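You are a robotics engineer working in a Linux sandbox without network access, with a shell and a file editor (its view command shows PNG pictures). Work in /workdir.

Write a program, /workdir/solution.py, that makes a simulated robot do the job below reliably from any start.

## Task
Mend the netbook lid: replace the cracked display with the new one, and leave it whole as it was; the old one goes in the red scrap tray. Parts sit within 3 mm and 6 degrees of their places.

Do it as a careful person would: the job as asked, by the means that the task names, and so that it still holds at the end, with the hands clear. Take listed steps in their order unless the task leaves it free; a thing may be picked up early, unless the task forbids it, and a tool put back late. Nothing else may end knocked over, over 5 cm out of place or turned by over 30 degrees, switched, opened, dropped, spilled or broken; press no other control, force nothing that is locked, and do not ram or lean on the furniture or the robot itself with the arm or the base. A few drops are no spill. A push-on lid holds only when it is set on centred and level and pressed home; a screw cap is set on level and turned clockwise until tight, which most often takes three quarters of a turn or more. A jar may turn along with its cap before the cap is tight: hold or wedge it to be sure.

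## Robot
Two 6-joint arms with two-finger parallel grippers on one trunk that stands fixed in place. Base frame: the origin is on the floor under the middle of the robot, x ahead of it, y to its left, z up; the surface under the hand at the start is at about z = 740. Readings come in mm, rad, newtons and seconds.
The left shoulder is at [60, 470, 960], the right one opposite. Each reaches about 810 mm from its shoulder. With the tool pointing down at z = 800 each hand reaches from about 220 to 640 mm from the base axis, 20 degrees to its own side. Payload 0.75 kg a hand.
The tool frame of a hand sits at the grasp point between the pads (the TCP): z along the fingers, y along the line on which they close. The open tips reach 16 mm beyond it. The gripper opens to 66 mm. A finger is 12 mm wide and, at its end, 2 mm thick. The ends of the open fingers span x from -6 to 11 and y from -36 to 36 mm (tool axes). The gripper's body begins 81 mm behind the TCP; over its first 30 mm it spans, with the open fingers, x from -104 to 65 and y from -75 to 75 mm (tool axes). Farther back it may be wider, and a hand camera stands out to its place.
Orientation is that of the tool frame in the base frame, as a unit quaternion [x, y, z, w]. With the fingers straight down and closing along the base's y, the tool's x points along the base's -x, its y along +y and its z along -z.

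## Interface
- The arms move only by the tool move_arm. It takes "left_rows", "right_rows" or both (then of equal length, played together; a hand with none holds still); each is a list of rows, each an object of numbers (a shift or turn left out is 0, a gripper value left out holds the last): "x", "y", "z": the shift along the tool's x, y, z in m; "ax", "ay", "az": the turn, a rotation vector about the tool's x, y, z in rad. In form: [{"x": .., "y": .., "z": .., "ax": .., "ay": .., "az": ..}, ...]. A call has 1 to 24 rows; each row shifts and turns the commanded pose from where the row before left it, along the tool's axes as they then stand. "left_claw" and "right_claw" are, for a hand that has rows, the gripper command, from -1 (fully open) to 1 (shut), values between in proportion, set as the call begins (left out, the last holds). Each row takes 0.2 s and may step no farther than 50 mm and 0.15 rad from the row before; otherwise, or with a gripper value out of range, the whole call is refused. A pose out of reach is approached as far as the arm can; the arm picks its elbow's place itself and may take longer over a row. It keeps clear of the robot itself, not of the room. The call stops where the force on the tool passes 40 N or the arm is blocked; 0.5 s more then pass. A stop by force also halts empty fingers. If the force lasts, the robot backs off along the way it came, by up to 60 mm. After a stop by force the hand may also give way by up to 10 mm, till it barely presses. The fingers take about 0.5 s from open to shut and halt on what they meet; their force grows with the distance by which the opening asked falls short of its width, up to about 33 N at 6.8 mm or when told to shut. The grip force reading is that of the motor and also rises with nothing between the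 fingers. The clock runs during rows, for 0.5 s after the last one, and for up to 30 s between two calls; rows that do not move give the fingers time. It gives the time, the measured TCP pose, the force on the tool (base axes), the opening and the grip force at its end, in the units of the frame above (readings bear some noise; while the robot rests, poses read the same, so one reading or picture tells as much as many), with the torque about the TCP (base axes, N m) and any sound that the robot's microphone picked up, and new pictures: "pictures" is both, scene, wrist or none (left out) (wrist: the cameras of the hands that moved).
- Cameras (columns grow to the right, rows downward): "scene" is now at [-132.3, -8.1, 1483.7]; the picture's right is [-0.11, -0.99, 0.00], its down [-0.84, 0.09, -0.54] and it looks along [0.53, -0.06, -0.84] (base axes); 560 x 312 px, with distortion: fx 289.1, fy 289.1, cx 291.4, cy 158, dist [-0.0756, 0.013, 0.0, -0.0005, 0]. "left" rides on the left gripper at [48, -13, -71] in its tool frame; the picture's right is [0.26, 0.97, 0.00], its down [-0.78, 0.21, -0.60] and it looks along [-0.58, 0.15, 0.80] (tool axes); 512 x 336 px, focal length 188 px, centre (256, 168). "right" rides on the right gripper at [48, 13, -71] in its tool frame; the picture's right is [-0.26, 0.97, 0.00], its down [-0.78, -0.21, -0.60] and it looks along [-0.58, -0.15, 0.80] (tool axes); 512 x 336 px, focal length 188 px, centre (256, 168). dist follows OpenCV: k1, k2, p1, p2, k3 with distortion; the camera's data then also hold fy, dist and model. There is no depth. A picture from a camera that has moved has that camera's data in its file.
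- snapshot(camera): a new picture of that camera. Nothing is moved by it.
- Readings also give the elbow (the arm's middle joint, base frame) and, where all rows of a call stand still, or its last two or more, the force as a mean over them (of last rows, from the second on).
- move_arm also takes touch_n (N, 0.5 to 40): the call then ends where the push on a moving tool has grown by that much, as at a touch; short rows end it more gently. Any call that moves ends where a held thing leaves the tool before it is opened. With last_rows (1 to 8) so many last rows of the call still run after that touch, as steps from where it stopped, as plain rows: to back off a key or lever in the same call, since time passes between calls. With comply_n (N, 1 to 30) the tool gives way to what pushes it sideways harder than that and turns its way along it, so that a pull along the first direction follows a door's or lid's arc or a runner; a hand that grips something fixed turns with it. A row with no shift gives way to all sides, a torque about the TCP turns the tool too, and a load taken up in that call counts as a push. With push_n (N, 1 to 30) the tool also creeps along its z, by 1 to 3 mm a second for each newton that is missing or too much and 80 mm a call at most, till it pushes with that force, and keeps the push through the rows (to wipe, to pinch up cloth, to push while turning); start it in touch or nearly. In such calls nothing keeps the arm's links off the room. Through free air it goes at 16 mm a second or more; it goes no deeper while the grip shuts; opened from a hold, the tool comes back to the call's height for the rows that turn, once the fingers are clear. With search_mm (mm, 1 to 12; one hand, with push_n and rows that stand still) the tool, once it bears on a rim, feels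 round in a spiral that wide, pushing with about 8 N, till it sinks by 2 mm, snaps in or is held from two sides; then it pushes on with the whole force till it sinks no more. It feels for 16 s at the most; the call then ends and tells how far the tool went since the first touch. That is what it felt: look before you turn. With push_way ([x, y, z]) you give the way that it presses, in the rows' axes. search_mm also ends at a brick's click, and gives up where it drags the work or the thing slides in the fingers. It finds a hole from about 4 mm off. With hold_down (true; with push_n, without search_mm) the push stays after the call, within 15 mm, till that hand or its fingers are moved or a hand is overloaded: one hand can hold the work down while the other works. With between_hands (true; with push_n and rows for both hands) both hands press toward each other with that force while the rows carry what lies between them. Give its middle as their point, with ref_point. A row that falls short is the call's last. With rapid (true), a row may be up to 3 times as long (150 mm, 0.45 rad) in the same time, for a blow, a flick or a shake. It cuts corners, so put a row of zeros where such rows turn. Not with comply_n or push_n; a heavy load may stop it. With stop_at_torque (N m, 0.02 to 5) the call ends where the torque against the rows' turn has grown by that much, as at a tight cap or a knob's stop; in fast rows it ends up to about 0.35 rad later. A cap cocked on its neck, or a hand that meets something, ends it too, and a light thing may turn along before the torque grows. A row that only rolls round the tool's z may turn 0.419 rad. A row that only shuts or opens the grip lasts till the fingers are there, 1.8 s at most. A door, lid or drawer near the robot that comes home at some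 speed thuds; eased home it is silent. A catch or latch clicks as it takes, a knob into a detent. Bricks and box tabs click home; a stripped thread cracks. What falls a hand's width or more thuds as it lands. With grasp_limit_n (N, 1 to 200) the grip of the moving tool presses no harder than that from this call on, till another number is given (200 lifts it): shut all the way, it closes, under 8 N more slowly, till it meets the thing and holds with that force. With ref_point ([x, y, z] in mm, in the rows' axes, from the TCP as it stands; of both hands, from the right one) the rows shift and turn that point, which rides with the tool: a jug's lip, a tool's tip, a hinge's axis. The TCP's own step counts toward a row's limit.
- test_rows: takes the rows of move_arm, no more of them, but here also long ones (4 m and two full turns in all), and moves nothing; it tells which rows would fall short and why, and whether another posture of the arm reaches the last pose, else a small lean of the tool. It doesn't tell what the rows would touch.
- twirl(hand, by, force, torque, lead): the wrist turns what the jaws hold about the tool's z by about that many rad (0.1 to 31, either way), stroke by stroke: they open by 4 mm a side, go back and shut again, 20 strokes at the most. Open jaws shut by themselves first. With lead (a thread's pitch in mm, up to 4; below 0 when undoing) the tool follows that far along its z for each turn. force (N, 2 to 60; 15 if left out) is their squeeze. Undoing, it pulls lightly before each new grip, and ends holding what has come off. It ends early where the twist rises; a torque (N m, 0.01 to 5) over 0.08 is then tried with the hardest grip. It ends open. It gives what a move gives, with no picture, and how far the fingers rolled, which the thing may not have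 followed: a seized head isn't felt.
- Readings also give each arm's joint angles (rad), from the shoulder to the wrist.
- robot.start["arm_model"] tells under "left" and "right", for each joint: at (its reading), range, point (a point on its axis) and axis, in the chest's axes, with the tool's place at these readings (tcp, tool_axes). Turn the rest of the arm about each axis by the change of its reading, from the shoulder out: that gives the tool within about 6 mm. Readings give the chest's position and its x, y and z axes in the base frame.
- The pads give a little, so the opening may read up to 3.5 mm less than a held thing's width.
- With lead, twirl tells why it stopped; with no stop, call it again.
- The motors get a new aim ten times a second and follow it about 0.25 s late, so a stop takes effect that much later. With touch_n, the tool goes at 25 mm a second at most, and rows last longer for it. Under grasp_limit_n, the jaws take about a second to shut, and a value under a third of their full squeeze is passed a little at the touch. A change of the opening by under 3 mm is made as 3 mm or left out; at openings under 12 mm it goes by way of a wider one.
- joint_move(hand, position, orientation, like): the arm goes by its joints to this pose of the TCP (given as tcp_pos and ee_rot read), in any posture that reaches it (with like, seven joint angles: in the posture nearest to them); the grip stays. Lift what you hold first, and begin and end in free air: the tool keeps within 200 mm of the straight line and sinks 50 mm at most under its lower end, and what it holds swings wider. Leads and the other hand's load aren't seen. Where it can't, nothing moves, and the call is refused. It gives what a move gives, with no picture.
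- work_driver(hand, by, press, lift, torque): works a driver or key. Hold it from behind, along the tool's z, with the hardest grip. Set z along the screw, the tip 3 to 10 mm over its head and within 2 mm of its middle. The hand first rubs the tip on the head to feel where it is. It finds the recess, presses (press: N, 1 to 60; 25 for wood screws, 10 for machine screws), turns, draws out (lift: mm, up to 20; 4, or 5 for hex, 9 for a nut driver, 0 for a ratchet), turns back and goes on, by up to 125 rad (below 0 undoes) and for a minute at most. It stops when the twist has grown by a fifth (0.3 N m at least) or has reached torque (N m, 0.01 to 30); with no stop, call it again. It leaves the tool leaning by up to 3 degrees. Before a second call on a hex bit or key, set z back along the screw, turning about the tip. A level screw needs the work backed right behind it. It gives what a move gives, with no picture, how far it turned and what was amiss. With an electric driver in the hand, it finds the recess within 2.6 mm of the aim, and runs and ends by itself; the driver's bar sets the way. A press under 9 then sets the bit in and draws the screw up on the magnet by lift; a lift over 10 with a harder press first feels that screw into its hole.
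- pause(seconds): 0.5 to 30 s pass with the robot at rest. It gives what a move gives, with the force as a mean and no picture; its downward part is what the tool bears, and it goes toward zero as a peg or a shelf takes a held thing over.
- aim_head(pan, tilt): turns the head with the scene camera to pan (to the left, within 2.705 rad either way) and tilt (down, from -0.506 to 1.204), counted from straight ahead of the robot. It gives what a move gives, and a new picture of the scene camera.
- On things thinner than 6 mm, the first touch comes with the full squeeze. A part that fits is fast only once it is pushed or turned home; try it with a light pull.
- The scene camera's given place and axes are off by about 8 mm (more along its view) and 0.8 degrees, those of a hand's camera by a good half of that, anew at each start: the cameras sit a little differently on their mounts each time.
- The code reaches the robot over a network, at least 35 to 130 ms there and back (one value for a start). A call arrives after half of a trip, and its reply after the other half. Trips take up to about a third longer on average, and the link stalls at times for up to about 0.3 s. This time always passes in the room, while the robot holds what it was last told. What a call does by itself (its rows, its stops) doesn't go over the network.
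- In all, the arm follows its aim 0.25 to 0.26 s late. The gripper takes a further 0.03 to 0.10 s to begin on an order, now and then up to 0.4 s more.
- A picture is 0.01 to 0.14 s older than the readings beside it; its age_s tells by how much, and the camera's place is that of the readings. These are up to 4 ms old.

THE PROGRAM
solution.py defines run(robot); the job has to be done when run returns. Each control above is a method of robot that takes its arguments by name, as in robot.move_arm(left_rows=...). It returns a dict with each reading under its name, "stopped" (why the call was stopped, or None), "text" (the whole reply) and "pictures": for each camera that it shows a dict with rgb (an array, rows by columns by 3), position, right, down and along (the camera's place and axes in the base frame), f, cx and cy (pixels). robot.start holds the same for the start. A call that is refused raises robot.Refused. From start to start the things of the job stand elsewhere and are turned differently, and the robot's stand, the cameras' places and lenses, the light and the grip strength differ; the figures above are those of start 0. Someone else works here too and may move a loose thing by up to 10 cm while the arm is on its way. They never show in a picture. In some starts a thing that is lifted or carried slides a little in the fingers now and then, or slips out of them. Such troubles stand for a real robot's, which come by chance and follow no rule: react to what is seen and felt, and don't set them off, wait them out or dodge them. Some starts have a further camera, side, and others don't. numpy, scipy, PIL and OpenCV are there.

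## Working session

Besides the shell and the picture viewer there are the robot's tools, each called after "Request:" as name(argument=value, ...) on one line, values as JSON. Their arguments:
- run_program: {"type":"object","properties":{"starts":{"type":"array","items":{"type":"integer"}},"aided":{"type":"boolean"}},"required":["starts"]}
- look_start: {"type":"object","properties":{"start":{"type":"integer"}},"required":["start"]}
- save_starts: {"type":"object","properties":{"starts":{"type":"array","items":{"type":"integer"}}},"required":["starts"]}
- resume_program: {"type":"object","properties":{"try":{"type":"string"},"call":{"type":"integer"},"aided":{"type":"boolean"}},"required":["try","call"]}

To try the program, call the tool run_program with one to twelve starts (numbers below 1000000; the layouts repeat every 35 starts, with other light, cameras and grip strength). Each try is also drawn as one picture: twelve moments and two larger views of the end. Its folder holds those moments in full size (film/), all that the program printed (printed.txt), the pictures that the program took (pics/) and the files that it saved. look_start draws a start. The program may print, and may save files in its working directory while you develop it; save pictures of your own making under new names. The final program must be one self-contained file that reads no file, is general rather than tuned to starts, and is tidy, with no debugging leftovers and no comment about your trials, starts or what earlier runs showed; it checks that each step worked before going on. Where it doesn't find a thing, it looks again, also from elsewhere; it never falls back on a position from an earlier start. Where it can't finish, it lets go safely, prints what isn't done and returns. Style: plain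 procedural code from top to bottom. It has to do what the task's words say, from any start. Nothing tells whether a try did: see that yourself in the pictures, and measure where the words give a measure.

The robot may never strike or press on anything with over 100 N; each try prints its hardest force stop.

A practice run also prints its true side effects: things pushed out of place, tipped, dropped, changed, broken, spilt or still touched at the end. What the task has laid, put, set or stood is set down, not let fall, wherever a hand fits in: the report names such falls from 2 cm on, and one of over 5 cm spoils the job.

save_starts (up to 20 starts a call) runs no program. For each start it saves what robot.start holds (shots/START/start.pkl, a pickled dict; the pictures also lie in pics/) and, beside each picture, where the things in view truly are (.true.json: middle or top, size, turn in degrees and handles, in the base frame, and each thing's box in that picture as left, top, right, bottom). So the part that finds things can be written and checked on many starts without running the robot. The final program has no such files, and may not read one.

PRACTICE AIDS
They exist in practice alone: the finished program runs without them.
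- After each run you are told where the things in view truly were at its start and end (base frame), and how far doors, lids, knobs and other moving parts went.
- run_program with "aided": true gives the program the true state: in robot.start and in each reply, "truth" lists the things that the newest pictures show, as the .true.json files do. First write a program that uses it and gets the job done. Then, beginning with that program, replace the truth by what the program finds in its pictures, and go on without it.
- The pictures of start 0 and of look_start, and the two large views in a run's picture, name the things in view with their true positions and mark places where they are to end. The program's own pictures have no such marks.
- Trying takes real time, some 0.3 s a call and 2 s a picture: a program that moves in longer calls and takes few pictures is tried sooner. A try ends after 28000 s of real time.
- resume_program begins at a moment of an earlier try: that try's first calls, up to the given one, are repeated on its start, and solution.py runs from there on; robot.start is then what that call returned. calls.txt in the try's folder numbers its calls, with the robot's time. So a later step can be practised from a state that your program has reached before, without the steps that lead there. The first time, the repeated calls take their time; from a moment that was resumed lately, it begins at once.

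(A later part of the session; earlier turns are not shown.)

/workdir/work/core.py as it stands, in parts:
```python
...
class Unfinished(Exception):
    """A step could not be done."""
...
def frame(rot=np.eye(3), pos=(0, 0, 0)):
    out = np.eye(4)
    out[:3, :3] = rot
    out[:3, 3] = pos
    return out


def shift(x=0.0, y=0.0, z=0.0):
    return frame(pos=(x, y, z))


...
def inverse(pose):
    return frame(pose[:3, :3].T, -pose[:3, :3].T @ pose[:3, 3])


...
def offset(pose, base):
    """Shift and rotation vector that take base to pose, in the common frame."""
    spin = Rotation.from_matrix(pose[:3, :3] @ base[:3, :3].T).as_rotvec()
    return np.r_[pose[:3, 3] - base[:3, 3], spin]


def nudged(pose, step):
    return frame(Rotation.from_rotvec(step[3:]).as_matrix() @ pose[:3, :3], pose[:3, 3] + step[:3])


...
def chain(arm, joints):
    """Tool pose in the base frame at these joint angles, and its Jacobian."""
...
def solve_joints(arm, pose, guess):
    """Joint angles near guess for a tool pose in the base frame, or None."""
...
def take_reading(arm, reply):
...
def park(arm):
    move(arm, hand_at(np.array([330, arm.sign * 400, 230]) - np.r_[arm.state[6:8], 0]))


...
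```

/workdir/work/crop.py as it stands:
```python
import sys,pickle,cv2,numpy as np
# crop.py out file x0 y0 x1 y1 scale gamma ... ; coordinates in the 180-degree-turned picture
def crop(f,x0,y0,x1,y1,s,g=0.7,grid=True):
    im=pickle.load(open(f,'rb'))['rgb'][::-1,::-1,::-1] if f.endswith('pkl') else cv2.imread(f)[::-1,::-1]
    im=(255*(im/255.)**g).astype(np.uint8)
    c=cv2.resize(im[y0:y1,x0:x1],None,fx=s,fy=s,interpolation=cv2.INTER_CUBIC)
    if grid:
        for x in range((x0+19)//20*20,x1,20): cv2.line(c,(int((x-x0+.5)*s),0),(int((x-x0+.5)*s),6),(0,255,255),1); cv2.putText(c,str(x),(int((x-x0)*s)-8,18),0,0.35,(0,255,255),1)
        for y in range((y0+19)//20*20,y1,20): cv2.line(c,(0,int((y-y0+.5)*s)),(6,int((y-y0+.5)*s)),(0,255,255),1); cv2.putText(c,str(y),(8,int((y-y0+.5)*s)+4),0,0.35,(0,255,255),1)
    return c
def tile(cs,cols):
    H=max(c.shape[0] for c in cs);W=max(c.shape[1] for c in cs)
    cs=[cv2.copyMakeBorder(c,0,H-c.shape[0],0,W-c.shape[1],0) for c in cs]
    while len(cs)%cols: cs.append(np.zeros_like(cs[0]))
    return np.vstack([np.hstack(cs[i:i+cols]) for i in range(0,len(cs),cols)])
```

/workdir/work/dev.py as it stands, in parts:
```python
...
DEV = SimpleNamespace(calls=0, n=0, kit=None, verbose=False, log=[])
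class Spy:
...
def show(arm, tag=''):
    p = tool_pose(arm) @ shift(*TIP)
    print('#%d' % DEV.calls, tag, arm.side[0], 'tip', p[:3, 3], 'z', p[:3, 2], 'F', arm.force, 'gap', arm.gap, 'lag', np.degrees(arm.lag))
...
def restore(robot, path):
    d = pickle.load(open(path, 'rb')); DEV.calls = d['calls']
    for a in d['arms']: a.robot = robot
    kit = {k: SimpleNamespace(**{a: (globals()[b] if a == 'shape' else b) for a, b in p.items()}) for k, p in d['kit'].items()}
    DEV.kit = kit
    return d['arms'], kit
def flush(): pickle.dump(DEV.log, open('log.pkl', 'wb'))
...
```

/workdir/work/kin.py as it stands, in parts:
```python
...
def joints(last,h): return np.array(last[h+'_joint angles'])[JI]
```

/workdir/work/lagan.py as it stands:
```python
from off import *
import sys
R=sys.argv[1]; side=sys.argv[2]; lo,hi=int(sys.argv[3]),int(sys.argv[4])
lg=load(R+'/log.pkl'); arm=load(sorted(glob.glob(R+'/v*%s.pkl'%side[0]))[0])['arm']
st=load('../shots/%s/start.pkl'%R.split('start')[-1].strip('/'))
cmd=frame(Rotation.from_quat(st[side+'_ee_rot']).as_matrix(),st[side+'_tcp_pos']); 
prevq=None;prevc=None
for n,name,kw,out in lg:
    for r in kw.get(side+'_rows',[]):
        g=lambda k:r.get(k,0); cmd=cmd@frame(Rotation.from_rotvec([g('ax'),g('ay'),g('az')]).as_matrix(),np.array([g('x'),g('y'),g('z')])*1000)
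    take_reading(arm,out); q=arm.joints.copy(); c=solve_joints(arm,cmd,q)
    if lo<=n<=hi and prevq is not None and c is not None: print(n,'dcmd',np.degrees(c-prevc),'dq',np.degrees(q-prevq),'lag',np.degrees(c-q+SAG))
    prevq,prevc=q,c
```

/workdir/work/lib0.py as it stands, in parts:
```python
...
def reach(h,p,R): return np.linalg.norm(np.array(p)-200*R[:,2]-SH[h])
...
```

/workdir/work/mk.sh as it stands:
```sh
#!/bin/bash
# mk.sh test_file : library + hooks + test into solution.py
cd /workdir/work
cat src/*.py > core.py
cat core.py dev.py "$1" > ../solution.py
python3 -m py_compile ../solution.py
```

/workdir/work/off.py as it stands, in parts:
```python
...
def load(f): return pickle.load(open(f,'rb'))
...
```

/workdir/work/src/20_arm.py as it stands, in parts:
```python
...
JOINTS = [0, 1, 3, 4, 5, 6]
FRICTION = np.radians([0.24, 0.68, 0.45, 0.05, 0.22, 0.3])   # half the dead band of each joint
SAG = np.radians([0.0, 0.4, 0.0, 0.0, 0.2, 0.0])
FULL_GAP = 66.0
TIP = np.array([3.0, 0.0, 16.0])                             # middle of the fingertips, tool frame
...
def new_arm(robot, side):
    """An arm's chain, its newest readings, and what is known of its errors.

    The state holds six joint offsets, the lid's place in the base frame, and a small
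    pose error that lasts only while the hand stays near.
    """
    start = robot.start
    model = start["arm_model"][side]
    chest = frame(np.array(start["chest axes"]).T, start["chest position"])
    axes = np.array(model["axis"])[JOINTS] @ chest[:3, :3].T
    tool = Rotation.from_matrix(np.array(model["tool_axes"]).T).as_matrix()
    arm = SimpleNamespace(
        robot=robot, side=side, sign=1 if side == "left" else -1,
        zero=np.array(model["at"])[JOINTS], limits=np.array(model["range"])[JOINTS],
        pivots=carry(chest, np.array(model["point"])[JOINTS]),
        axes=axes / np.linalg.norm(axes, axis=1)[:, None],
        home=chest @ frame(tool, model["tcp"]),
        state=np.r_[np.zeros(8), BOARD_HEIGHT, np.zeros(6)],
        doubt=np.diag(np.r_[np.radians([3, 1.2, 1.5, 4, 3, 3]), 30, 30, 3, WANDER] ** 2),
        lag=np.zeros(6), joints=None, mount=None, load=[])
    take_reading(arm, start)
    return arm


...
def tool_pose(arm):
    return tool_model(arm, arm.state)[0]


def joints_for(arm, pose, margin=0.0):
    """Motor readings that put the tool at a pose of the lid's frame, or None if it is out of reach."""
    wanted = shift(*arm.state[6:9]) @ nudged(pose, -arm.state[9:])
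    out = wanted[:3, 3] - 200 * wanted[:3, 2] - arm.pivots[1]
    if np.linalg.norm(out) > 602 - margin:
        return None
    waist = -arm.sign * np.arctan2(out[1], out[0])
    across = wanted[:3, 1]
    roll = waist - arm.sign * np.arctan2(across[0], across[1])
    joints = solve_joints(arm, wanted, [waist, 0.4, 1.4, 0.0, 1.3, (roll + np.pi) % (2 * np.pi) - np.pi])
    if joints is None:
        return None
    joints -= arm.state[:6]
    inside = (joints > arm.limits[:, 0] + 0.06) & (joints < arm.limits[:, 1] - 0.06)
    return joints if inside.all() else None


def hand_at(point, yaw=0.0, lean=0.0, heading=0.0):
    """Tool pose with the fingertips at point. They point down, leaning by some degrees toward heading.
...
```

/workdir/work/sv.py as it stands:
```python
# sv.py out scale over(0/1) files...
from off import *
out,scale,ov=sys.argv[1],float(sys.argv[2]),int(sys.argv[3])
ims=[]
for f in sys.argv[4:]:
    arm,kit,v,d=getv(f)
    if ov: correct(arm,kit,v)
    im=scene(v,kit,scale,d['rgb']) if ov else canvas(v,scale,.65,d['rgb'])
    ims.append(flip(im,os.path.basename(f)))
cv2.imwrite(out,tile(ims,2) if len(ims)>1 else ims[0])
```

View /workdir/work/a.png

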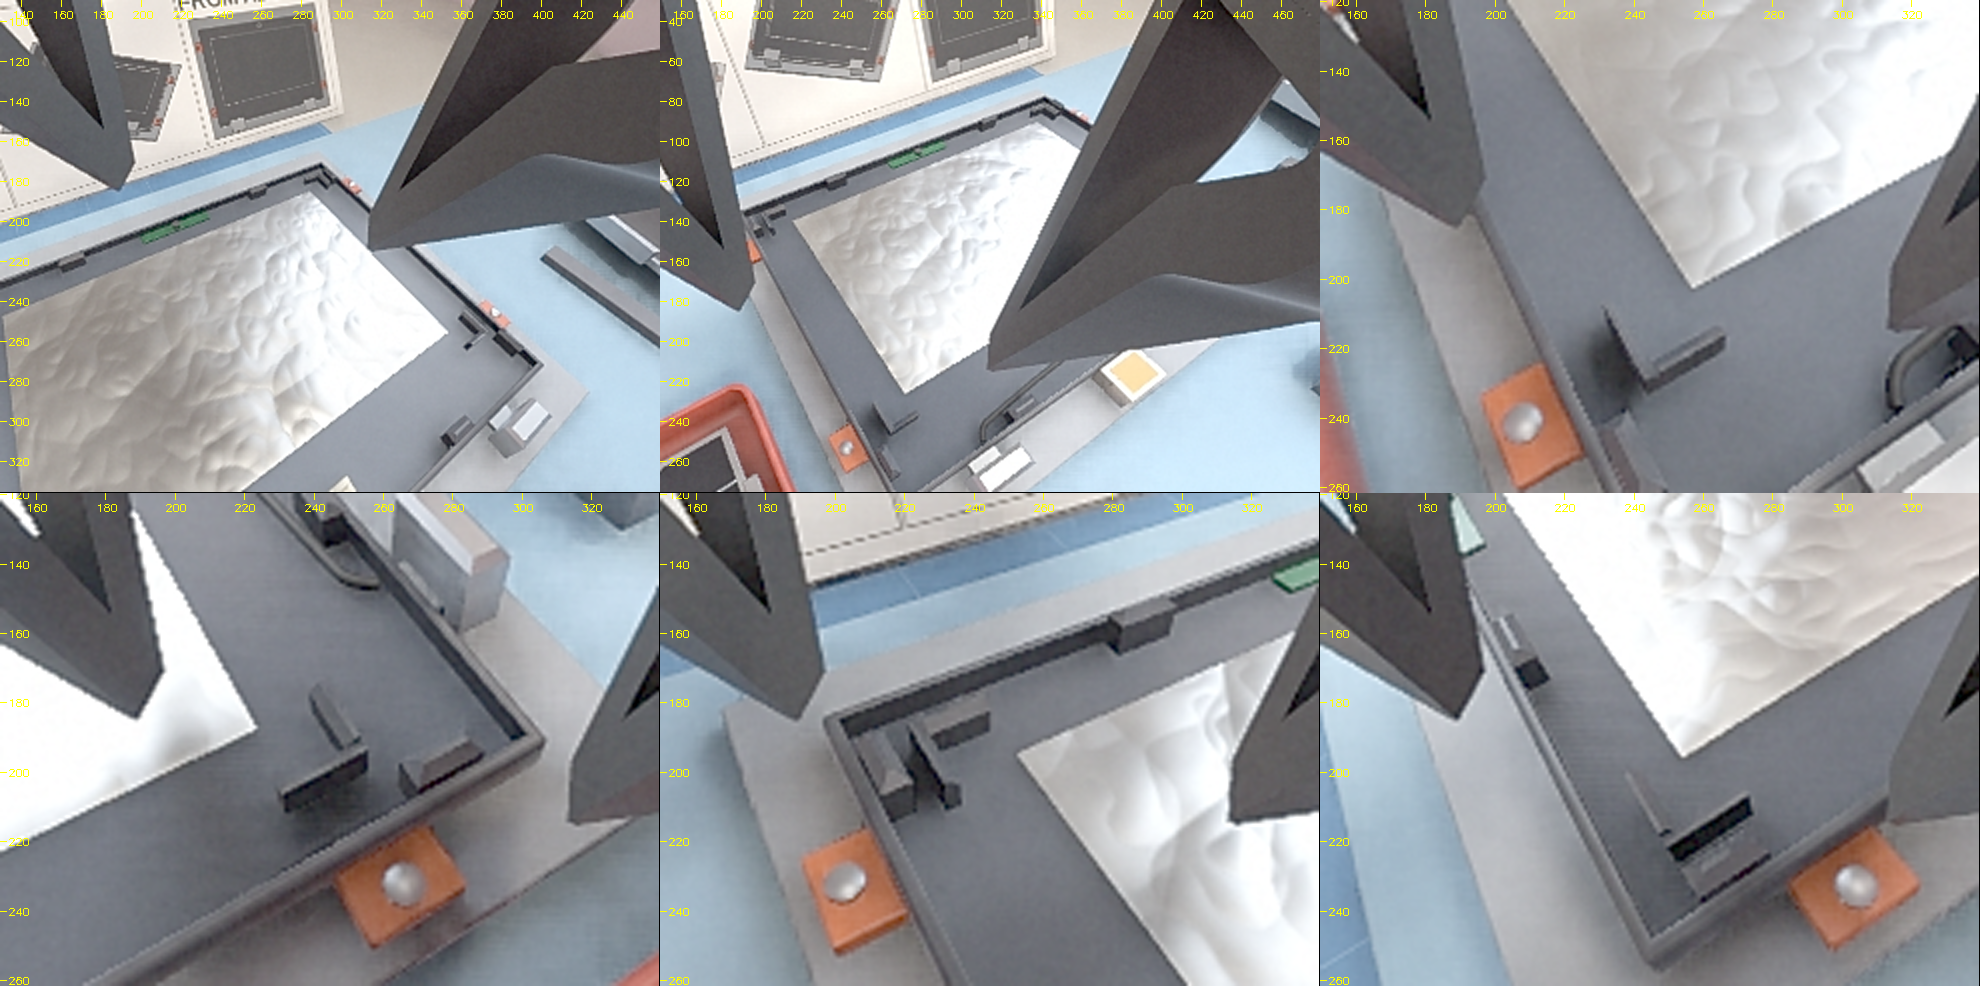

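```bash
cd /workdir/work; R=../runs/015_start0; python3 sv.py a.png 1.6 0 $R/v0295r.pkl $R/v0297r.pkl $R/v0301r.pkl $R/v0303r.pkl $R/v0305r.pkl $R/v0268l.pkl 2>&1 | tail -1
```

```text
(no output)
```

View /workdir/work/a.png

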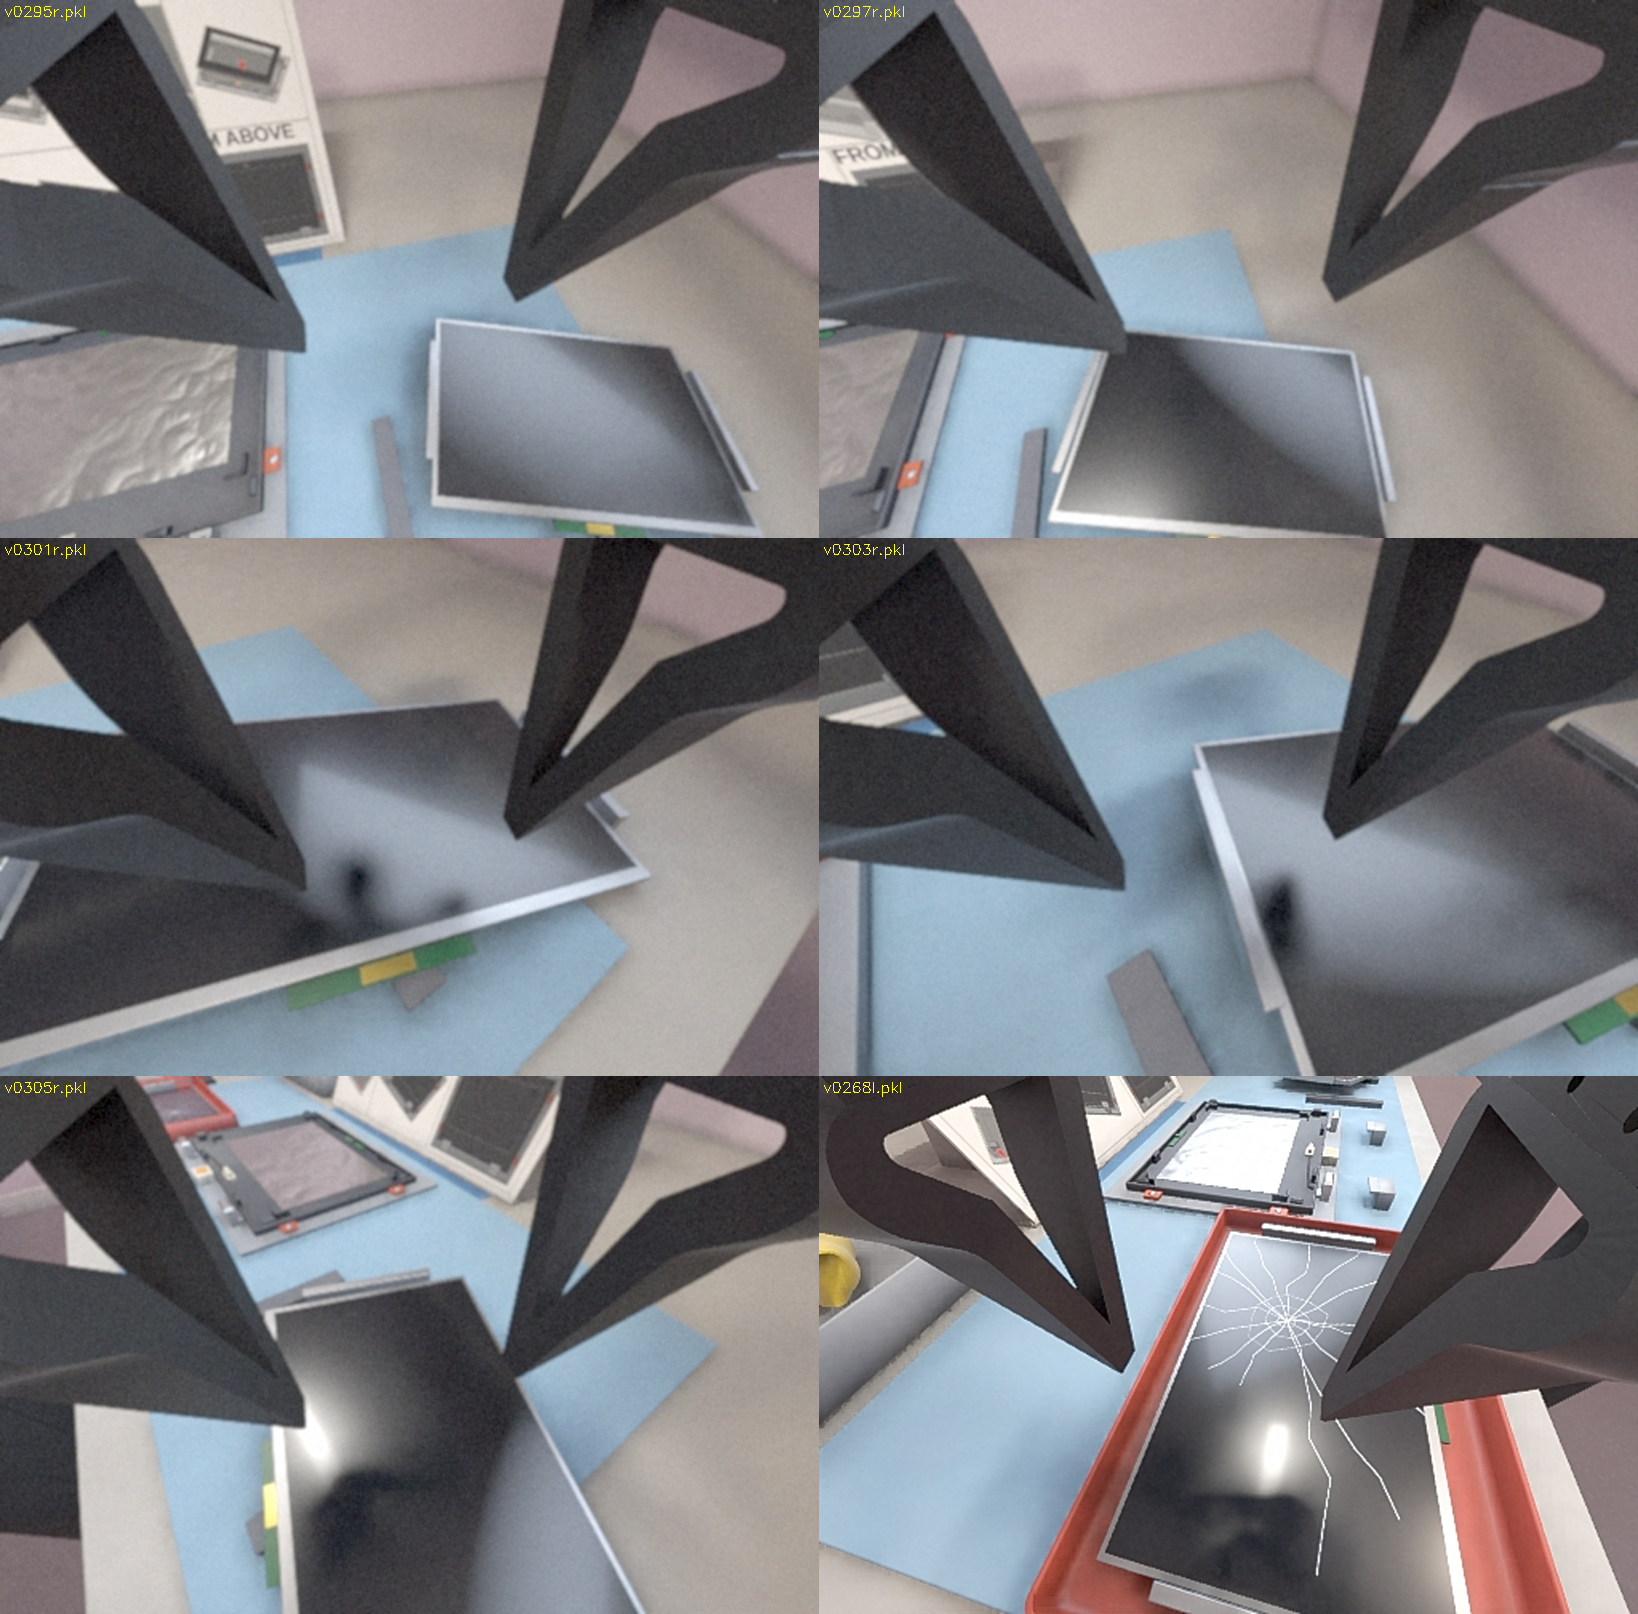

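```bash
cd /workdir/work; cat > lay.py <<'E'
import json,glob,numpy as np,pickle
L={}
for s in range(35):
    T={}
    for f in glob.glob('/workdir/shots/%d/pics/*.true.json'%s):
        for t in json.load(open(f))['things']: T[t['name']]=t
    L[s]=T
if __name__=='__main__':
  for s,T in L.items():
    lid=np.array(T['netbook lid']['centre'][:2]+[745]); n=T.get('new display')
    extra=set(T)-{'netbook lid','new display','black bezel','grey hinge cover','cracked display','lid scrap','blue kit board','red scrap tray','lid leaflet','grey tray','yellow cloth'}
    if n: print(s,lid[:2].astype(int),(np.array(n['centre'])-lid).astype(int),'turn',(n['yaw']+90+180)%360-180,'tilt',n['tilt'],(np.array(n['handles'])-lid).astype(int).tolist(),extra or '')
    else: print(s,lid,None,extra)
E
python3 lay.py; python3 - <<'E'
import pickle,numpy as np
for n,name,kw,o in pickle.load(open('/workdir/runs/012_start0/log.pkl','rb')):
    if 140<n<158: print(n,o['left_ft_torque'],o['left_contact_force'],o['left_finger_gap'])
E
```

```text
0 [493   0] [ -91 -381   14] turn -19.0 tilt 5 [[-49, -269, 26], [-127, -496, 6]] 
1 [493   0] [-123 -339   14] turn -177.0 tilt 0 [[-120, -459, 17], [-132, -219, 17]] 
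2 [493 100] [ -78 -320   12] turn -92.0 tilt 4 [[42, -328, 15], [-198, -319, 14]] 
3 [493   0] [ -96 -380   14] turn 2.0 tilt 6 [[-96, -260, 28], [-90, -500, 4]] 
4 [493  50] [ -61 -323   14] turn -178.0 tilt 0 [[-59, -443, 17], [-69, -203, 17]] 
5 [493   0] [ -78 -338   14] turn -145.0 tilt 0 [[-12, -439, 17], [-150, -241, 17]] 
6 [493   0] [ -49 -254   13] turn -92.0 tilt 5 [[71, -262, 15], [-169, -253, 15]] 
7 [493 -50] [ -71 -319   14] turn -62.0 tilt 0 [[37, -265, 17], [-176, -378, 17]] 
8 [493   0] [ -69 -319   14] turn 2.0 tilt 0 [[-70, -199, 17], [-62, -439, 17]] 
9 [ 493 -100] [ -54 -339   14] turn -132.0 tilt 0 [[33, -423, 17], [-145, -261, 17]] 
10 [493 100] [ -94 -314   12] turn -92.0 tilt 4 [[26, -322, 15], [-214, -313, 14]] 
11 [493   0] [ -74 -305   14] turn -138.0 tilt 0 [[4, -396, 17], [-158, -218, 17]] 
12 [493   0] [ -19 -310   13] turn -22.0 tilt 3 [[30, -199, 13], [-61, -423, 17]] 
13 [493   0] [ -93 -343   14] turn -145.0 tilt 0 [[-28, -444, 17], [-164, -246, 17]] 
14 [493   0] [ -89 -356   14] turn -178.0 tilt 0 [[-88, -476, 17], [-96, -236, 17]] 
15 [ 543 -150] [-120 -287   14] turn -89.0 tilt 0 [[0, -289, 17], [-240, -291, 17]] 
16 [493   0] [ -50 -356   14] turn 5.0 tilt 5 [[-56, -236, 17], [-37, -476, 15]] 
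17 [493   0] [ -57 -305   14] turn 167.0 tilt 0 [[-88, -421, 17], [-32, -187, 17]] 
18 [493  50] [ -81 -324   14] turn -126.0 tilt 0 [[14, -399, 17], [-180, -255, 17]] 
19 [493 -50] [ -97 -349   14] turn -20.0 tilt 0 [[-53, -237, 17], [-135, -463, 17]] 
20 [493   0] [ -23 -307   13] turn -31.0 tilt 3 [[42, -205, 12], [-81, -413, 18]] 
21 [493   0] [ -93 -317   14] turn -5.0 tilt 0 [[-80, -197, 17], [-100, -437, 17]] 
22 [493 -50] [-115 -322   12] turn -91.0 tilt 4 [[5, -328, 15], [-235, -323, 15]] 
23 [493   0] [ -67 -272   12] turn -104.0 tilt 3 [[49, -305, 13], [-185, -246, 16]] 
24 [493   0] [ -45 -357   14] turn -30.0 tilt 3 [[19, -255, 13], [-102, -463, 20]] 
25 [493 -50] [-154 -351   14] turn 175.0 tilt 0 [[-168, -471, 17], [-146, -231, 17]] 
26 [493   0] [ -82 -322   14] turn -122.0 tilt 0 [[18, -389, 17], [-186, -261, 17]] 
27 [493   0] [ -69 -319   14] turn -164.0 tilt 0 [[-38, -436, 17], [-106, -204, 17]] 
28 [493   0] [ -57 -326   14] turn -169.0 tilt 0 [[-38, -445, 17], [-83, -208, 17]] 
29 [493 -50] [ -84 -281   14] turn 102.0 tilt 0 [[-203, -304, 17], [33, -252, 17]] 
30 [493  50] [ -16 -299   13] turn -83.0 tilt 3 [[104, -287, 9], [-135, -318, 21]] 
31 [ 493 -100] [ -70 -375   14] turn 86.0 tilt 0 [[-190, -363, 17], [50, -381, 17]] 
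32 [493   0] [ -79 -349   14] turn 172.0 tilt 0 [[-98, -468, 17], [-66, -230, 17]] 
33 [493   0] [ -88 -394   12] turn 62.0 tilt 5 [[-192, -335, 21], [20, -448, 10]] 
34 [493  50] [ -17 -292   13] turn -62.0 tilt 3 [[91, -239, 10], [-122, -351, 20]] 
141 [0.01, -0.02, 0.04] [-1.5, 0.4, -1.2] 34.0
142 [0.01, 0.07, 0.07] [6.6, -4.9, -1.9] 34.0
143 [0.04, -0.04, 0.02] [3.7, -2.6, -2.6] 34.0
144 [0.07, 0.04, -0.02] [3.6, -2.1, -1.9] 34.0
145 [0.15, 0.16, -0.03] [5.4, -3.0, -0.2] 20.0
146 [0.02, -0.07, -0.03] [2.4, -1.6, -3.8] 20.0
147 [-0.02, -0.03, 0.07] [-0.2, 0.5, -2.3] 20.0
149 [0.14, -0.06, 0.04] [-4.1, -3.2, -0.5] 20.0
151 [-0.02, 0.04, -0.03] [1.0, 0.7, 1.3] 20.0
152 [0.14, -0.08, 0.07] [1.0, 0.4, 2.4] 20.0
153 [0.02, -0.02, 0.0] [1.2, 0.3, -0.1] 33.8
154 [0.05, -0.05, -0.06] [0.2, 0.6, -3.1] 33.8
155 [-0.02, -0.06, -0.02] [4.8, 1.9, -0.4] 65.9
157 [-0.05, -0.09, -0.07] [-4.5, 4.9, 1.1] 65.9
```

```bash
cd /workdir/work; cat src/*.py > core.py; python3 lagan.py ../runs/009_start0 left 42 73 | sed 's/  */ /g'; python3 - <<'E'
import pickle,numpy as np
for n,name,kw,o in pickle.load(open('/workdir/runs/012_start0/log.pkl','rb')):
    if n==146: print([k for k in o if not k.startswith(('left','right'))], o.get('heard'))
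E
```

```text
42 dcmd [ 32.89 54.08 -40.34 0.21 -13.28 33.02] dq [ 32.74 52.26 -39.68 -0.58 -12.63 32.89] lag [ 0.34 1.25 -0.47 -0.27 -0.08 0.64]
43 dcmd [ 0.22 0.45 -1.1 0.32 0.44 -0.25] dq [ 0.23 0.59 -1.15 -0. 0.51 0.4 ] lag [ 0.33 1.11 -0.42 0.05 -0.15 -0.01]
44 dcmd [-0.16 -1.37 0.86 0.32 -0.45 -0.41] dq [-0.01 0.01 0.14 0.51 -0.68 -0.52] lag [ 0.18 -0.27 0.31 -0.14 0.07 0.09]
45 dcmd [-0.02 -0.15 -0.84 -0.19 0.57 0.6 ] dq [ 0. 0.01 -0.43 0. 0.89 0.4 ] lag [ 0.16 -0.43 -0.11 -0.33 -0.25 0.29]
46 dcmd [ 0.43 1.83 -0.72 -0.19 -0.35 -0.24] dq [ 0.39 0.71 -0.91 -0.12 -0.12 0.11] lag [ 0.2 0.69 0.08 -0.4 -0.48 -0.06]
47 dcmd [-0.47 -1.37 0.91 -0.07 -0.13 -0.15] dq [-0.01 -0.01 0.56 -0.12 -0.81 0. ] lag [-0.26 -0.68 0.43 -0.36 0.19 -0.21]
48 dcmd [-0.11 -0.24 -0.47 0.09 0.68 -0.16] dq [ 0.03 -0.12 -0. -0.1 0.52 -0. ] lag [-0.4 -0.79 -0.04 -0.16 0.36 -0.36]
49 dcmd [-0.15 -0.12 -0.14 0.15 0.17 -0.15] dq [-0.01 -0.14 0. -0. 0.21 -0.11] lag [-0.53 -0.77 -0.18 -0.01 0.32 -0.4 ]
50 dcmd [-1.84 1.78 1.63 0.15 -1.89 -1.74] dq [-2.04 0.26 0.72 0.43 -1.32 -2.01] lag [-0.33 0.76 0.73 -0.29 -0.26 -0.14]
51 dcmd [ 0.48 0.2 0.29 -0.27 -0.18 0.6 ] dq [-0.04 0.15 0.36 -0.19 -0.14 0. ] lag [ 0.19 0.8 0.66 -0.37 -0.3 0.46]
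52 dcmd [ 0.25 -0.04 -0.9 -0.08 0. 0.26] dq [ 0.2 0.05 -0.03 -0.22 -0.33 0.52] lag [ 0.23 0.71 -0.21 -0.24 0.03 0.2 ]
53 dcmd [ 0.01 -0.41 -0.03 0.13 0.4 -0.6 ] dq [ 0.02 -0.02 -0.33 0.01 0.54 0.11] lag [ 0.22 0.32 0.1 -0.11 -0.11 -0.52]
54 dcmd [ 2.73 -2.29 2.3 0.14 -0.44 2.91] dq [ 2.89 -0.95 1.63 0.1 -0.65 2.06] lag [ 0.05 -1.01 0.76 -0.07 0.1 0.33]
55 dcmd [-0.48 -0.44 -0.03 0.01 0.44 0.25] dq [-0.03 -0.54 0.03 -0.01 0.46 0.4 ] lag [-0.4 -0.91 0.71 -0.06 0.08 0.18]
56 dcmd [-0.16 1.36 -0.12 0.02 -0.39 -0.6 ] dq [-0.02 0. 0.04 0.11 -0.37 -0.17] lag [-0.53 0.44 0.54 -0.14 0.05 -0.24]
57 dcmd [-0.13 0.1 -0.43 -0.09 0.39 0.35] dq [-0.19 0.06 -0.03 0.02 0.51 -0. ] lag [-0.48 0.48 0.15 -0.25 -0.07 0.11]
58 dcmd [-0.92 0.41 -0.52 -0.09 -0.58 -1.27] dq [-0.97 0.3 -0.44 -0.11 -0.11 -0.8 ] lag [-0.43 0.59 0.07 -0.23 -0.54 -0.36]
59 dcmd [ 0.48 0.12 0.9 0.06 -0.22 -0.09] dq [ 0.02 0.13 0.45 0.01 -1. -0.29] lag [ 0.03 0.58 0.51 -0.17 0.24 -0.17]
60 dcmd [ 0.09 -0.59 -0.9 0.02 0.78 0.6 ] dq [ 0.01 0.07 -0.47 0. 0.88 0.57] lag [ 0.12 -0.08 0.08 -0.16 0.13 -0.14]
61 dcmd [ 0.08 -0.76 0.89 0. -0.44 -0.6 ] dq [-0. -0.03 0.23 -0. -0.1 -0.52] lag [ 0.2 -0.81 0.74 -0.16 -0.2 -0.23]
62 dcmd [-0.56 1.53 -1.61 -0. 0.93 -0.04] dq [ 0.03 -0.01 -0.45 -0.03 0.48 -0.06] lag [-0.4 0.72 -0.42 -0.13 0.25 -0.21]
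63 dcmd [-0.12 0.18 -0.28 0.04 -0.07 0.3 ] dq [-0.03 0.13 -0.58 0.03 0.32 -0. ] lag [-0.49 0.76 -0.12 -0.13 -0.14 0.09]
64 dcmd [-0.09 -0.05 0.9 -0.01 -0.35 0.07] dq [-0.12 0.11 0.17 -0. -0.2 0.17] lag [-0.47 0.6 0.62 -0.14 -0.3 -0.01]
65 dcmd [ 0.29 -1.27 0.14 0. -0.11 -0.49] dq [ 0.03 -0.03 0.22 0.01 -0.39 -0.4 ] lag [-0.21 -0.63 0.53 -0.15 -0.01 -0.11]
66 dcmd [-0.61 -0.17 0.19 -0.01 0.38 -0.33] dq [-0.34 0.01 0.12 -0.02 0.6 -0.17] lag [-0.48 -0.81 0.6 -0.14 -0.22 -0.26]
67 dcmd [ 0.17 -0.18 -0.37 0.02 -0.44 0.6 ] dq [-0.04 -0.09 -0.01 0.1 -0.43 0.17] lag [-0.27 -0.9 0.24 -0.23 -0.24 0.17]
68 dcmd [ 0.28 -0.09 -0.08 -0.08 0.43 -0.6 ] dq [ 0.03 -0.08 -0.01 -0.11 0.15 -0. ] lag [-0.02 -0.92 0.18 -0.2 0.05 -0.43]
69 dcmd [-0.04 0.25 0.08 0.06 -0.43 -0.07] dq [ 0.01 -0.01 -0.02 0. -0.01 -0. ] lag [-0.07 -0.66 0.28 -0.14 -0.37 -0.5 ]
70 dcmd [ 0.15 1.54 -1.53 0.01 0.92 0.24] dq [ 0.01 0.3 -1.36 0. 0.92 -0.11] lag [ 0.08 0.59 0.11 -0.13 -0.37 -0.14]
71 dcmd [ 0.08 0.15 0.9 -0. -0.44 0.37] dq [ 0.03 0.23 0.3 0.01 -0.62 -0. ] lag [ 0.13 0.51 0.7 -0.14 -0.19 0.23]
72 dcmd [ 0.05 -1.36 0.09 -0. 0.44 0.12] dq [ 0.01 -0.33 0.58 0. 0.3 0.11] lag [ 0.17 -0.53 0.22 -0.15 -0.04 0.24]
73 dcmd [ 0.02 1.36 -0.9 -0.01 -0.44 -0.11] dq [-0.02 -0.02 -0.03 0.11 -0.64 0. ] lag [ 0.2 0.85 -0.65 -0.27 0.16 0.13]
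['stopped', 't', 'chest position', 'chest axes', 'head pan, tilt', 'heard', 'truth'] pop
```

```bash
cd /workdir/work; cat > stiff.py <<'E'
from off import *
for R in sys.argv[1:]:
  for side in ('left','right'):
    lg=load(R+'/log.pkl'); arm=load(sorted(glob.glob(R+'/v*%s.pkl'%side[0]))[0])['arm']
    st=load('../shots/%s/start.pkl'%R.split('start')[-1].strip('/'))
    cmd=frame(Rotation.from_quat(st[side+'_ee_rot']).as_matrix(),st[side+'_tcp_pos']); X=[];Y=[]
    for n,name,kw,out in lg:
        for r in kw.get(side+'_rows',[]):
            g=lambda k:r.get(k,0); cmd=cmd@frame(Rotation.from_rotvec([g('ax'),g('ay'),g('az')]).as_matrix(),np.array([g('x'),g('y'),g('z')])*1000)
        if side+'_rows' not in kw: continue
        take_reading(arm,out); q=arm.joints.copy(); c=solve_joints(arm,cmd,q)
        J=chain(arm,q)[1]; tau=J.T@np.r_[np.array(out[side+'_contact_force']),np.array(out[side+'_ft_torque'])*1000]/1000
        if n>41 or side=='right': X.append(np.degrees(c-q)); Y.append(tau)
    X=np.array(X);Y=np.array(Y)
    print(R,side,len(X))
    for j in range(6):
        p=np.polyfit(X[:,j],Y[:,j],1); print('  ',j,'K Nm/deg %.2f'%-p[0],'zero at %.2f'%(-p[1]/p[0]),'res %.2f Nm'%np.std(Y[:,j]-np.polyval(p,X[:,j])),'tau range',np.percentile(Y[:,j],[10,90]))
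E
python3 stiff.py ../runs/009_start0 ../runs/009_start2
```

```text
../runs/009_start0 left 32
   0 K Nm/deg 0.63 zero at -0.14 res 0.29 Nm tau range [-0.48  0.43]
   1 K Nm/deg 0.21 zero at 0.56 res 0.62 Nm tau range [-0.81  0.96]
   2 K Nm/deg 2.74 zero at 0.25 res 0.88 Nm tau range [-1.91  1.83]
   3 K Nm/deg 0.09 zero at -0.51 res 0.13 Nm tau range [-0.18  0.17]
   4 K Nm/deg 1.23 zero at -0.27 res 0.92 Nm tau range [-1.32  1.25]
   5 K Nm/deg 0.11 zero at -0.10 res 0.03 Nm tau range [-0.06  0.05]
../runs/009_start0 right 12
   0 K Nm/deg 0.60 zero at 0.07 res 0.24 Nm tau range [-0.35  0.44]
   1 K Nm/deg -0.22 zero at -0.73 res 0.35 Nm tau range [-0.27  0.52]
   2 K Nm/deg 1.37 zero at 0.17 res 0.97 Nm tau range [-1.08  1.92]
   3 K Nm/deg 0.08 zero at -0.98 res 0.13 Nm tau range [-0.15  0.16]
   4 K Nm/deg 0.32 zero at 1.76 res 0.70 Nm tau range [-0.63  1.18]
   5 K Nm/deg 0.03 zero at 0.38 res 0.05 Nm tau range [-0.07  0.06]
../runs/009_start2 left 32
   0 K Nm/deg 0.14 zero at 0.10 res 0.23 Nm tau range [-0.32  0.33]
   1 K Nm/deg 0.49 zero at 0.08 res 0.46 Nm tau range [-0.27  1.02]
   2 K Nm/deg 2.60 zero at 0.31 res 0.75 Nm tau range [-1.51  1.65]
   3 K Nm/deg -0.16 zero at 0.06 res 0.09 Nm tau range [-0.1   0.16]
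   4 K Nm/deg 0.72 zero at -0.33 res 0.70 Nm tau range [-1.    1.01]
   5 K Nm/deg 0.09 zero at -0.12 res 0.04 Nm tau range [-0.06  0.06]
../runs/009_start2 right 12
   0 K Nm/deg 0.31 zero at 0.42 res 0.16 Nm tau range [-0.15  0.33]
   1 K Nm/deg 0.14 zero at 1.13 res 0.49 Nm tau range [-0.27  0.63]
   2 K Nm/deg 0.23 zero at 3.23 res 1.18 Nm tau range [-1.01  2.09]
   3 K Nm/deg -0.03 zero at -1.22 res 0.09 Nm tau range [-0.06  0.14]
   4 K Nm/deg 1.68 zero at 0.32 res 0.52 Nm tau range [-0.65  1.56]
   5 K Nm/deg 0.04 zero at 0.45 res 0.05 Nm tau range [-0.08  0.06]
```

```bash
cd /workdir/work; cat > src/30_motion.py <<'E'
# ---------------------------------------------------------------- motion

def row_between(before, after):
    local = inverse(before) @ after
    values = np.r_[local[:3, 3] / 1000, Rotation.from_matrix(local[:3, :3]).as_rotvec()]
    return dict(zip(("x", "y", "z", "ax", "ay", "az"), map(float, values)))


def rows_through(arm, aims):
    """Rows that take the arm's command through a list of joint angles."""
    poses = [chain(arm, joints - SAG)[0] for joints in [arm.joints + arm.lag] + aims]
    return [row_between(a, b) for a, b in zip(poses, poses[1:])]


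def send(arm, aims, gap=None, rest=1, **options):
    """Command a list of joint angles, one a row; gives the last reply."""
    rows = rows_through(arm, aims) + [{"x": 0.0}] * rest
    if gap is not None:
        options[arm.side + "_claw"] = 1 - 2 * gap / FULL_GAP
    aim = aims[-1] if aims else arm.joints + arm.lag
    for first in range(0, len(rows), 24):
        reply = arm.robot.move_arm(**{arm.side + "_rows": rows[first:first + 24]}, **options)
        arm.heard += (reply.get("heard") or "").replace(",", " ").split()
        if reply["stopped"]:
            break
    take_reading(arm, reply)
    arm.lag = np.zeros(6) if reply["stopped"] else aim - arm.joints
    return reply


def way_to(arm, poses, stride):
    """Joint angles along straight lines through poses, at most stride mm apart; None if out of reach."""
    way, before = [], tool_pose(arm)
    for pose in poses:
        step = offset(pose, before)
        count = int(max(np.linalg.norm(step[:3]) / stride, np.linalg.norm(step[3:]) / min(0.11, stride / 150))) + 1
        for i in range(1, count + 1):
            joints = joints_for(arm, nudged(before, step * i / count), guess=way[-1] if way else arm.joints)
            if joints is None:
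                return None
            way.append(joints)
        before = pose
    return way


def move(arm, *poses, stride=35.0, gap=None, **options):
    """Move the tool through free air, leading each joint by its friction; False if the move was stopped."""
    way = way_to(arm, poses, stride)
    if way is None:
        raise Unfinished("the %s arm cannot reach %s" % (arm.side, poses[-1][:3, 3].round()))
    lead, before, aims = np.clip(arm.lag, -FRICTION, FRICTION) * HOLD, arm.joints, []
    for joints in way:
        push = np.clip((joints - before) * min(len(way), 5) / SMALL, -1, 1)
        lead = push * FRICTION + (1 - np.abs(push)) * lead
        if not aims:
            aims.append(before + lead)
        aims.append(joints + lead)
        before = joints
    first = arm.joints
    reply = send(arm, aims, gap, **options)
    if not reply["stopped"]:
        slid = (np.abs(push) == 1) & ((arm.joints - first) * push > SMALL)
        arm.lag += LEARNING * (np.where(slid, lead, np.clip(arm.lag, -FRICTION, FRICTION)) - arm.lag)
    return not reply["stopped"]


def miss(arm, pose, lever=40.0):
    error = offset(tool_pose(arm) @ shift(*TIP), pose @ shift(*TIP))
    return np.linalg.norm(error * [1, 1, 1, lever, lever, lever])


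def settle(arm, pose, within=0.8, tries=12, **options):
    """Move to pose and correct till the fingertips are that near."""
    for attempt in range(tries):
        move(arm, pose, **options)
        if miss(arm, pose) < within * (1 + attempt / tries):
            return True
    return False


def set_gap(arm, gap):
    return send(arm, [], gap, rest=3)


E
python3 - <<'E'
s=open('src/20_arm.py').read()
s=s.replace("FRICTION = np.radians([0.24, 0.68, 0.45, 0.05, 0.22, 0.3])   # half the dead band of each joint",
"""FRICTION = np.radians([0.32, 0.74, 0.42, 0.1, 0.05, 0.25])   # half the dead band of each joint
LEARNING = np.array([0.8, 0.8, 0.6, 0.5, 0.4, 0.5])
SMALL = np.radians([0.06, 0.06, 0.1, 0.1, 0.1, 0.2])
HOLD = 0.5""")
s=s.replace("def joints_for(arm, pose, margin=0.0):","def joints_for(arm, pose, margin=0.0, guess=None):")
s=s.replace("""    waist = -arm.sign * np.arctan2(out[1], out[0])
    across = wanted[:3, 1]
    roll = waist - arm.sign * np.arctan2(across[0], across[1])
    joints = solve_joints(arm, wanted, [waist, 0.4, 1.4, 0.0, 1.3, (roll + np.pi) % (2 * np.pi) - np.pi])
""","""    if guess is None:
        waist = -arm.sign * np.arctan2(out[1], out[0])
        roll = waist - arm.sign * np.arctan2(wanted[0, 1], wanted[1, 1])
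        guess = [waist, 0.4, 1.4, 0.0, 1.3, (roll + np.pi) % (2 * np.pi) - np.pi]
    joints = solve_joints(arm, wanted, guess)
""")
s=s.replace("mount=None, load=[])","mount=None, heard=[])")
open('src/20_arm.py','w').write(s)
s=open('dev.py').read()
s=s.replace("for a in d['arms']: a.robot = robot","for a in d['arms']: a.robot = robot; a.heard = []")
open('dev.py','w').write(s)
E
cat > t8.py <<'E'
def run(robot):
    global FRICTION, LEARNING, HOLD, SMALL
    robot = Spy(robot)
    arms, kit = restore(robot, '/workdir/runs/009_start0/cp_cal.pkl')
    rng = np.random.default_rng(0)
    for arm in arms:
        s = arm.sign
        move(arm, hand_at((-100, 92 * s, 70)))
        for name, F in (('A', [0.32, 0.74, 0.42, 0.1, 0.05, 0.25]), ('B', [0.32, 0.74, 0.3, 0.1, 0.15, 0.25])):
            FRICTION = np.radians(F); E = []; D = []; D2 = []
            for i in range(12):
                goal = hand_at(np.array([-100, 92 * s, 65]) + rng.normal(size=3) * [10, 10, 4])
                e = []
                for k in range(4):
                    move(arm, goal); e.append(offset(tool_pose(arm) @ shift(*TIP), goal @ shift(*TIP)))
                E.append(e)
                goal = shift(z=-5) @ goal
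                move(arm, goal, stride=(2, 10)[i % 2]); D.append(offset(tool_pose(arm) @ shift(*TIP), goal @ shift(*TIP)))
            sc = np.array([1, 1, 1, 57, 57, 57])
            print(arm.side, name); print(np.sqrt((np.array(E) ** 2).mean(0)) * sc); print('down slow', np.sqrt((np.array(D)[::2] ** 2).mean(0)) * sc, 'fast', np.sqrt((np.array(D)[1::2] ** 2).mean(0)) * sc, 'mean', np.mean(D, 0) * sc)
        move(arm, hand_at((-160, 60 * s, 30)), gap=0); settle(arm, hand_at((-160, 60 * s, 2)), stride=5)
        first = arm.joints + arm.lag
        for z in (-3, -6, -9, -12, -15, -18):
            send(arm, [joints_for(arm, hand_at((-160, 60 * s, z))) + FRICTION * np.sign(joints_for(arm, hand_at((-160, 60 * s, z))) - arm.joints)], rest=3); show(arm, z)
            r = DEV.last; print('        tau', chain(arm, arm.joints)[1].T @ np.r_[arm.force, np.array(r[arm.side + '_ft_torque']) * 1000] / 1000)
        move(arm, hand_at((-160, 60 * s, 30)), stride=10); park(arm)
    flush()
E
./mk.sh t8.py
```

```text
(no output)
```

Request:
resume_program(try="009_start0", call=41)

```text
start 0: the program ran to its end; ended at 402 s after 265 calls; force stops 1, the hardest at 40 N; side effects: none; picture: runs/016_start0/film.png
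truly, at the start (base frame, mm): new display middle [402.0, -381.0, 759.0], turned -109.0 degrees; black bezel middle [493.0, 0.0, 764.0], turned -90.0 degrees; grey hinge cover middle [396.0, 92.0, 764.0], turned -90.0 degrees; grey hinge cover middle [396.0, -92.0, 764.0], turned -90.0 degrees; cracked display middle [497.0, 0.0, 760.0], turned -90.0 degrees; lid scrap top [386.0, 300.0, 749.0], turned -90.0 degrees; blue kit board middle [458.0, 0.0, 746.0], turned -90.0 degrees; netbook lid middle [493.0, 0.0, 757.0], turned -90.0 degrees; red scrap tray middle [386.0, 300.0, 756.0], turned -90.0 degrees
truly, at the end (base frame, mm): new display middle [402.0, -381.0, 759.0], turned -109.0 degrees; black bezel middle [493.0, 0.0, 764.0], turned -90.0 degrees; grey hinge cover middle [396.0, 92.0, 764.0], turned -90.0 degrees; grey hinge cover middle [396.0, -92.0, 764.0], turned -90.0 degrees; cracked display middle [497.0, 0.0, 760.0], turned -90.0 degrees; lid scrap top [386.0, 300.0, 749.0], turned -90.0 degrees; red scrap tray middle [386.0, 300.0, 756.0], turned -90.0 degrees
-0.36 -1.07  0.65]
        tau [-0.05 -5.78 -0.44 -0.06  1.71 -0.05]
#169 -9 l tip [-159.8    59.38    2.1 ] z [-0. -0. -1.] F [-4.1  7.6 16.9] gap 0.0 lag [ 0.39  1.99  0.38 -0.36 -1.41  0.65]
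        tau [-0.34 -6.55 -0.82 -0.16  1.82 -0.07]
#170 -12 l tip [-159.81   59.29    2.01] z [-0. -0. -1.] F [-5.   6.2 20.5] gap 0.0 lag [ 0.38  2.33  0.38 -0.36 -1.73  0.65]
        tau [ 0.4  -8.3  -1.79  0.12  1.85 -0.05]
#171 -15 l tip [-159.69   59.24    1.99] z [-0. -0. -1.] F [-6.6 10.1 26.3] gap 0.0 lag [ 0.39  2.71  0.31 -0.36 -1.99  0.65]
        tau [ -0.04 -10.29  -1.6    0.01   2.73  -0.03]
#172 -18 l tip [-159.7    59.13    1.9 ] z [-0. -0. -1.] F [-11.4  16.   29.3] gap 0.0 lag [ 0.35  3.06 -0.31 -0.28 -2.31  0.42]
        tau [  0.25 -10.31   0.47   0.18   4.22   0.02]
right A
[[0.98 1.66 1.33 0.12 0.19 0.26]
 [1.13 0.96 0.72 0.1  0.09 0.25]
 [0.62 0.64 0.62 0.15 0.1  0.21]
 [0.64 0.62 0.69 0.14 0.15 0.14]]
down slow [0.88 0.86 1.72 0.22 0.14 0.08] fast [0.71 0.54 1.33 0.18 0.08 0.19] mean [-0.23 -0.32 -0.27 -0.12  0.03 -0.04]
right B
[[1.2  1.77 1.32 0.28 0.24 0.2 ]
 [0.77 0.89 0.85 0.16 0.15 0.14]
 [0.86 0.75 0.57 0.17 0.16 0.13]
 [0.76 0.8  0.66 0.19 0.12 0.13]]
down slow [0.89 1.14 0.77 0.21 0.22 0.13] fast [0.81 1.23 1.65 0.26 0.23 0.1 ] mean [ 0.61  0.67  0.72  0.18 -0.17  0.06]
#299 -3 r tip [-160.31  -60.41    2.04] z [-0. -0. -1.] F [ -7.6 -10.8  13.5] gap 0.0 lag [ 0.31  1.24 -0.14 -0.09 -1.08  0.33]
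        tau [ 0.13 -4.06  1.63  0.08  2.64  0.03]
#300 -6 r tip [-160.29  -60.4     1.93] z [-0. -0. -1.] F [-4.8 -4.9 19.2] gap 0.0 lag [-0.33  1.67  0.27  0.11 -1.17  0.33]
        tau [ 0.71 -7.86 -1.86  0.12  1.66 -0.08]
#301 -9 r tip [-160.07  -60.25    1.78] z [-0. -0. -1.] F [ -9.6 -12.6  22.6] gap 0.0 lag [-0.24  1.88 -0.08 -0.09 -1.77  0.33]
        tau [ 0.45 -7.78  0.66  0.12  3.44  0.04]
#302 -12 r tip [-159.95  -60.08    1.72] z [ 0. -0. -1.] F [ -7.2 -13.   28.9] gap 0.0 lag [ 0.26  2.29  0.39  0.1  -1.9  -0.07]
        tau [ -0.7  -10.95  -1.1   -0.23   3.39   0.08]
#303 -15 r tip [-159.94  -60.1     1.75] z [-0.  0. -1.] F [-11.1 -15.6  30.8] gap 0.0 lag [-0.22  2.65  0.36 -0.14 -2.23  0.01]
        tau [  0.23 -11.09  -0.01   0.08   4.19   0.05]
   #304 stopped in row 3 (right hand): the force on the tool passed its limit at 40 N (the readings are from after the []
#304 -18 r tip [-159.82  -58.66    2.08] z [-0.    0.01 -1.  ] F [ 1.6  0.6 -0.1] gap 0.0 lag [0. 0. 0. 0. 0. 0.]
        tau [-0.53 -0.26 -0.53 -0.15 -0.31  0.03]
```

```bash
cd /workdir/work; head -16 ../runs/016_start0/printed.txt | cut -c1-170; python3 - <<'E'
import pickle
lg=pickle.load(open('/workdir/runs/016_start0/log.pkl','rb'))
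print([o['stopped'] for n,_,k,o in lg if o['stopped']])
E
```

```text
left A
[[1.26 1.82 1.71 0.23 0.13 0.22]
 [0.86 0.95 0.79 0.17 0.14 0.21]
 [0.66 0.61 0.92 0.12 0.16 0.19]
 [0.74 1.13 0.94 0.2  0.16 0.08]]
down slow [0.59 0.55 1.68 0.13 0.11 0.13] fast [0.76 0.45 1.32 0.17 0.11 0.11] mean [-0.55  0.09 -0.17 -0.01  0.04 -0.04]
left B
[[1.91 1.65 0.85 0.13 0.19 0.23]
 [0.9  0.92 0.67 0.13 0.15 0.21]
 [0.98 0.8  0.63 0.11 0.2  0.18]
 [0.85 0.84 0.57 0.19 0.16 0.11]]
down slow [0.73 0.88 0.9  0.26 0.17 0.14] fast [0.85 1.1  1.76 0.21 0.21 0.09] mean [ 0.2  -0.16  0.48 -0.03 -0.08 -0.05]
#167 -3 l tip [-159.79   59.44    2.07] z [-0. -0. -1.] F [-5.1  4.8 10.5] gap 0.0 lag [-0.24  1.31  0.33 -0.16 -0.63  0.15]
        tau [ 0.71 -3.84 -0.01  0.27  1.37  0.05]
#168 -6 l tip [-159.8    59.48    2.09] z [-0. -0. -1.] F [-4.8  7.5 15.1] gap 0.0 lag [ 0.4   1.64  0.39 -0.36 -1.07  0.65]
        tau [-0.05 -5.78 -0.44 -0.06  1.71 -0.05]
['stopped in row 3 (right hand): the force on the tool passed its limit at 40 N (the readings are from after the stop); the commanded pose is now the measured one']
```

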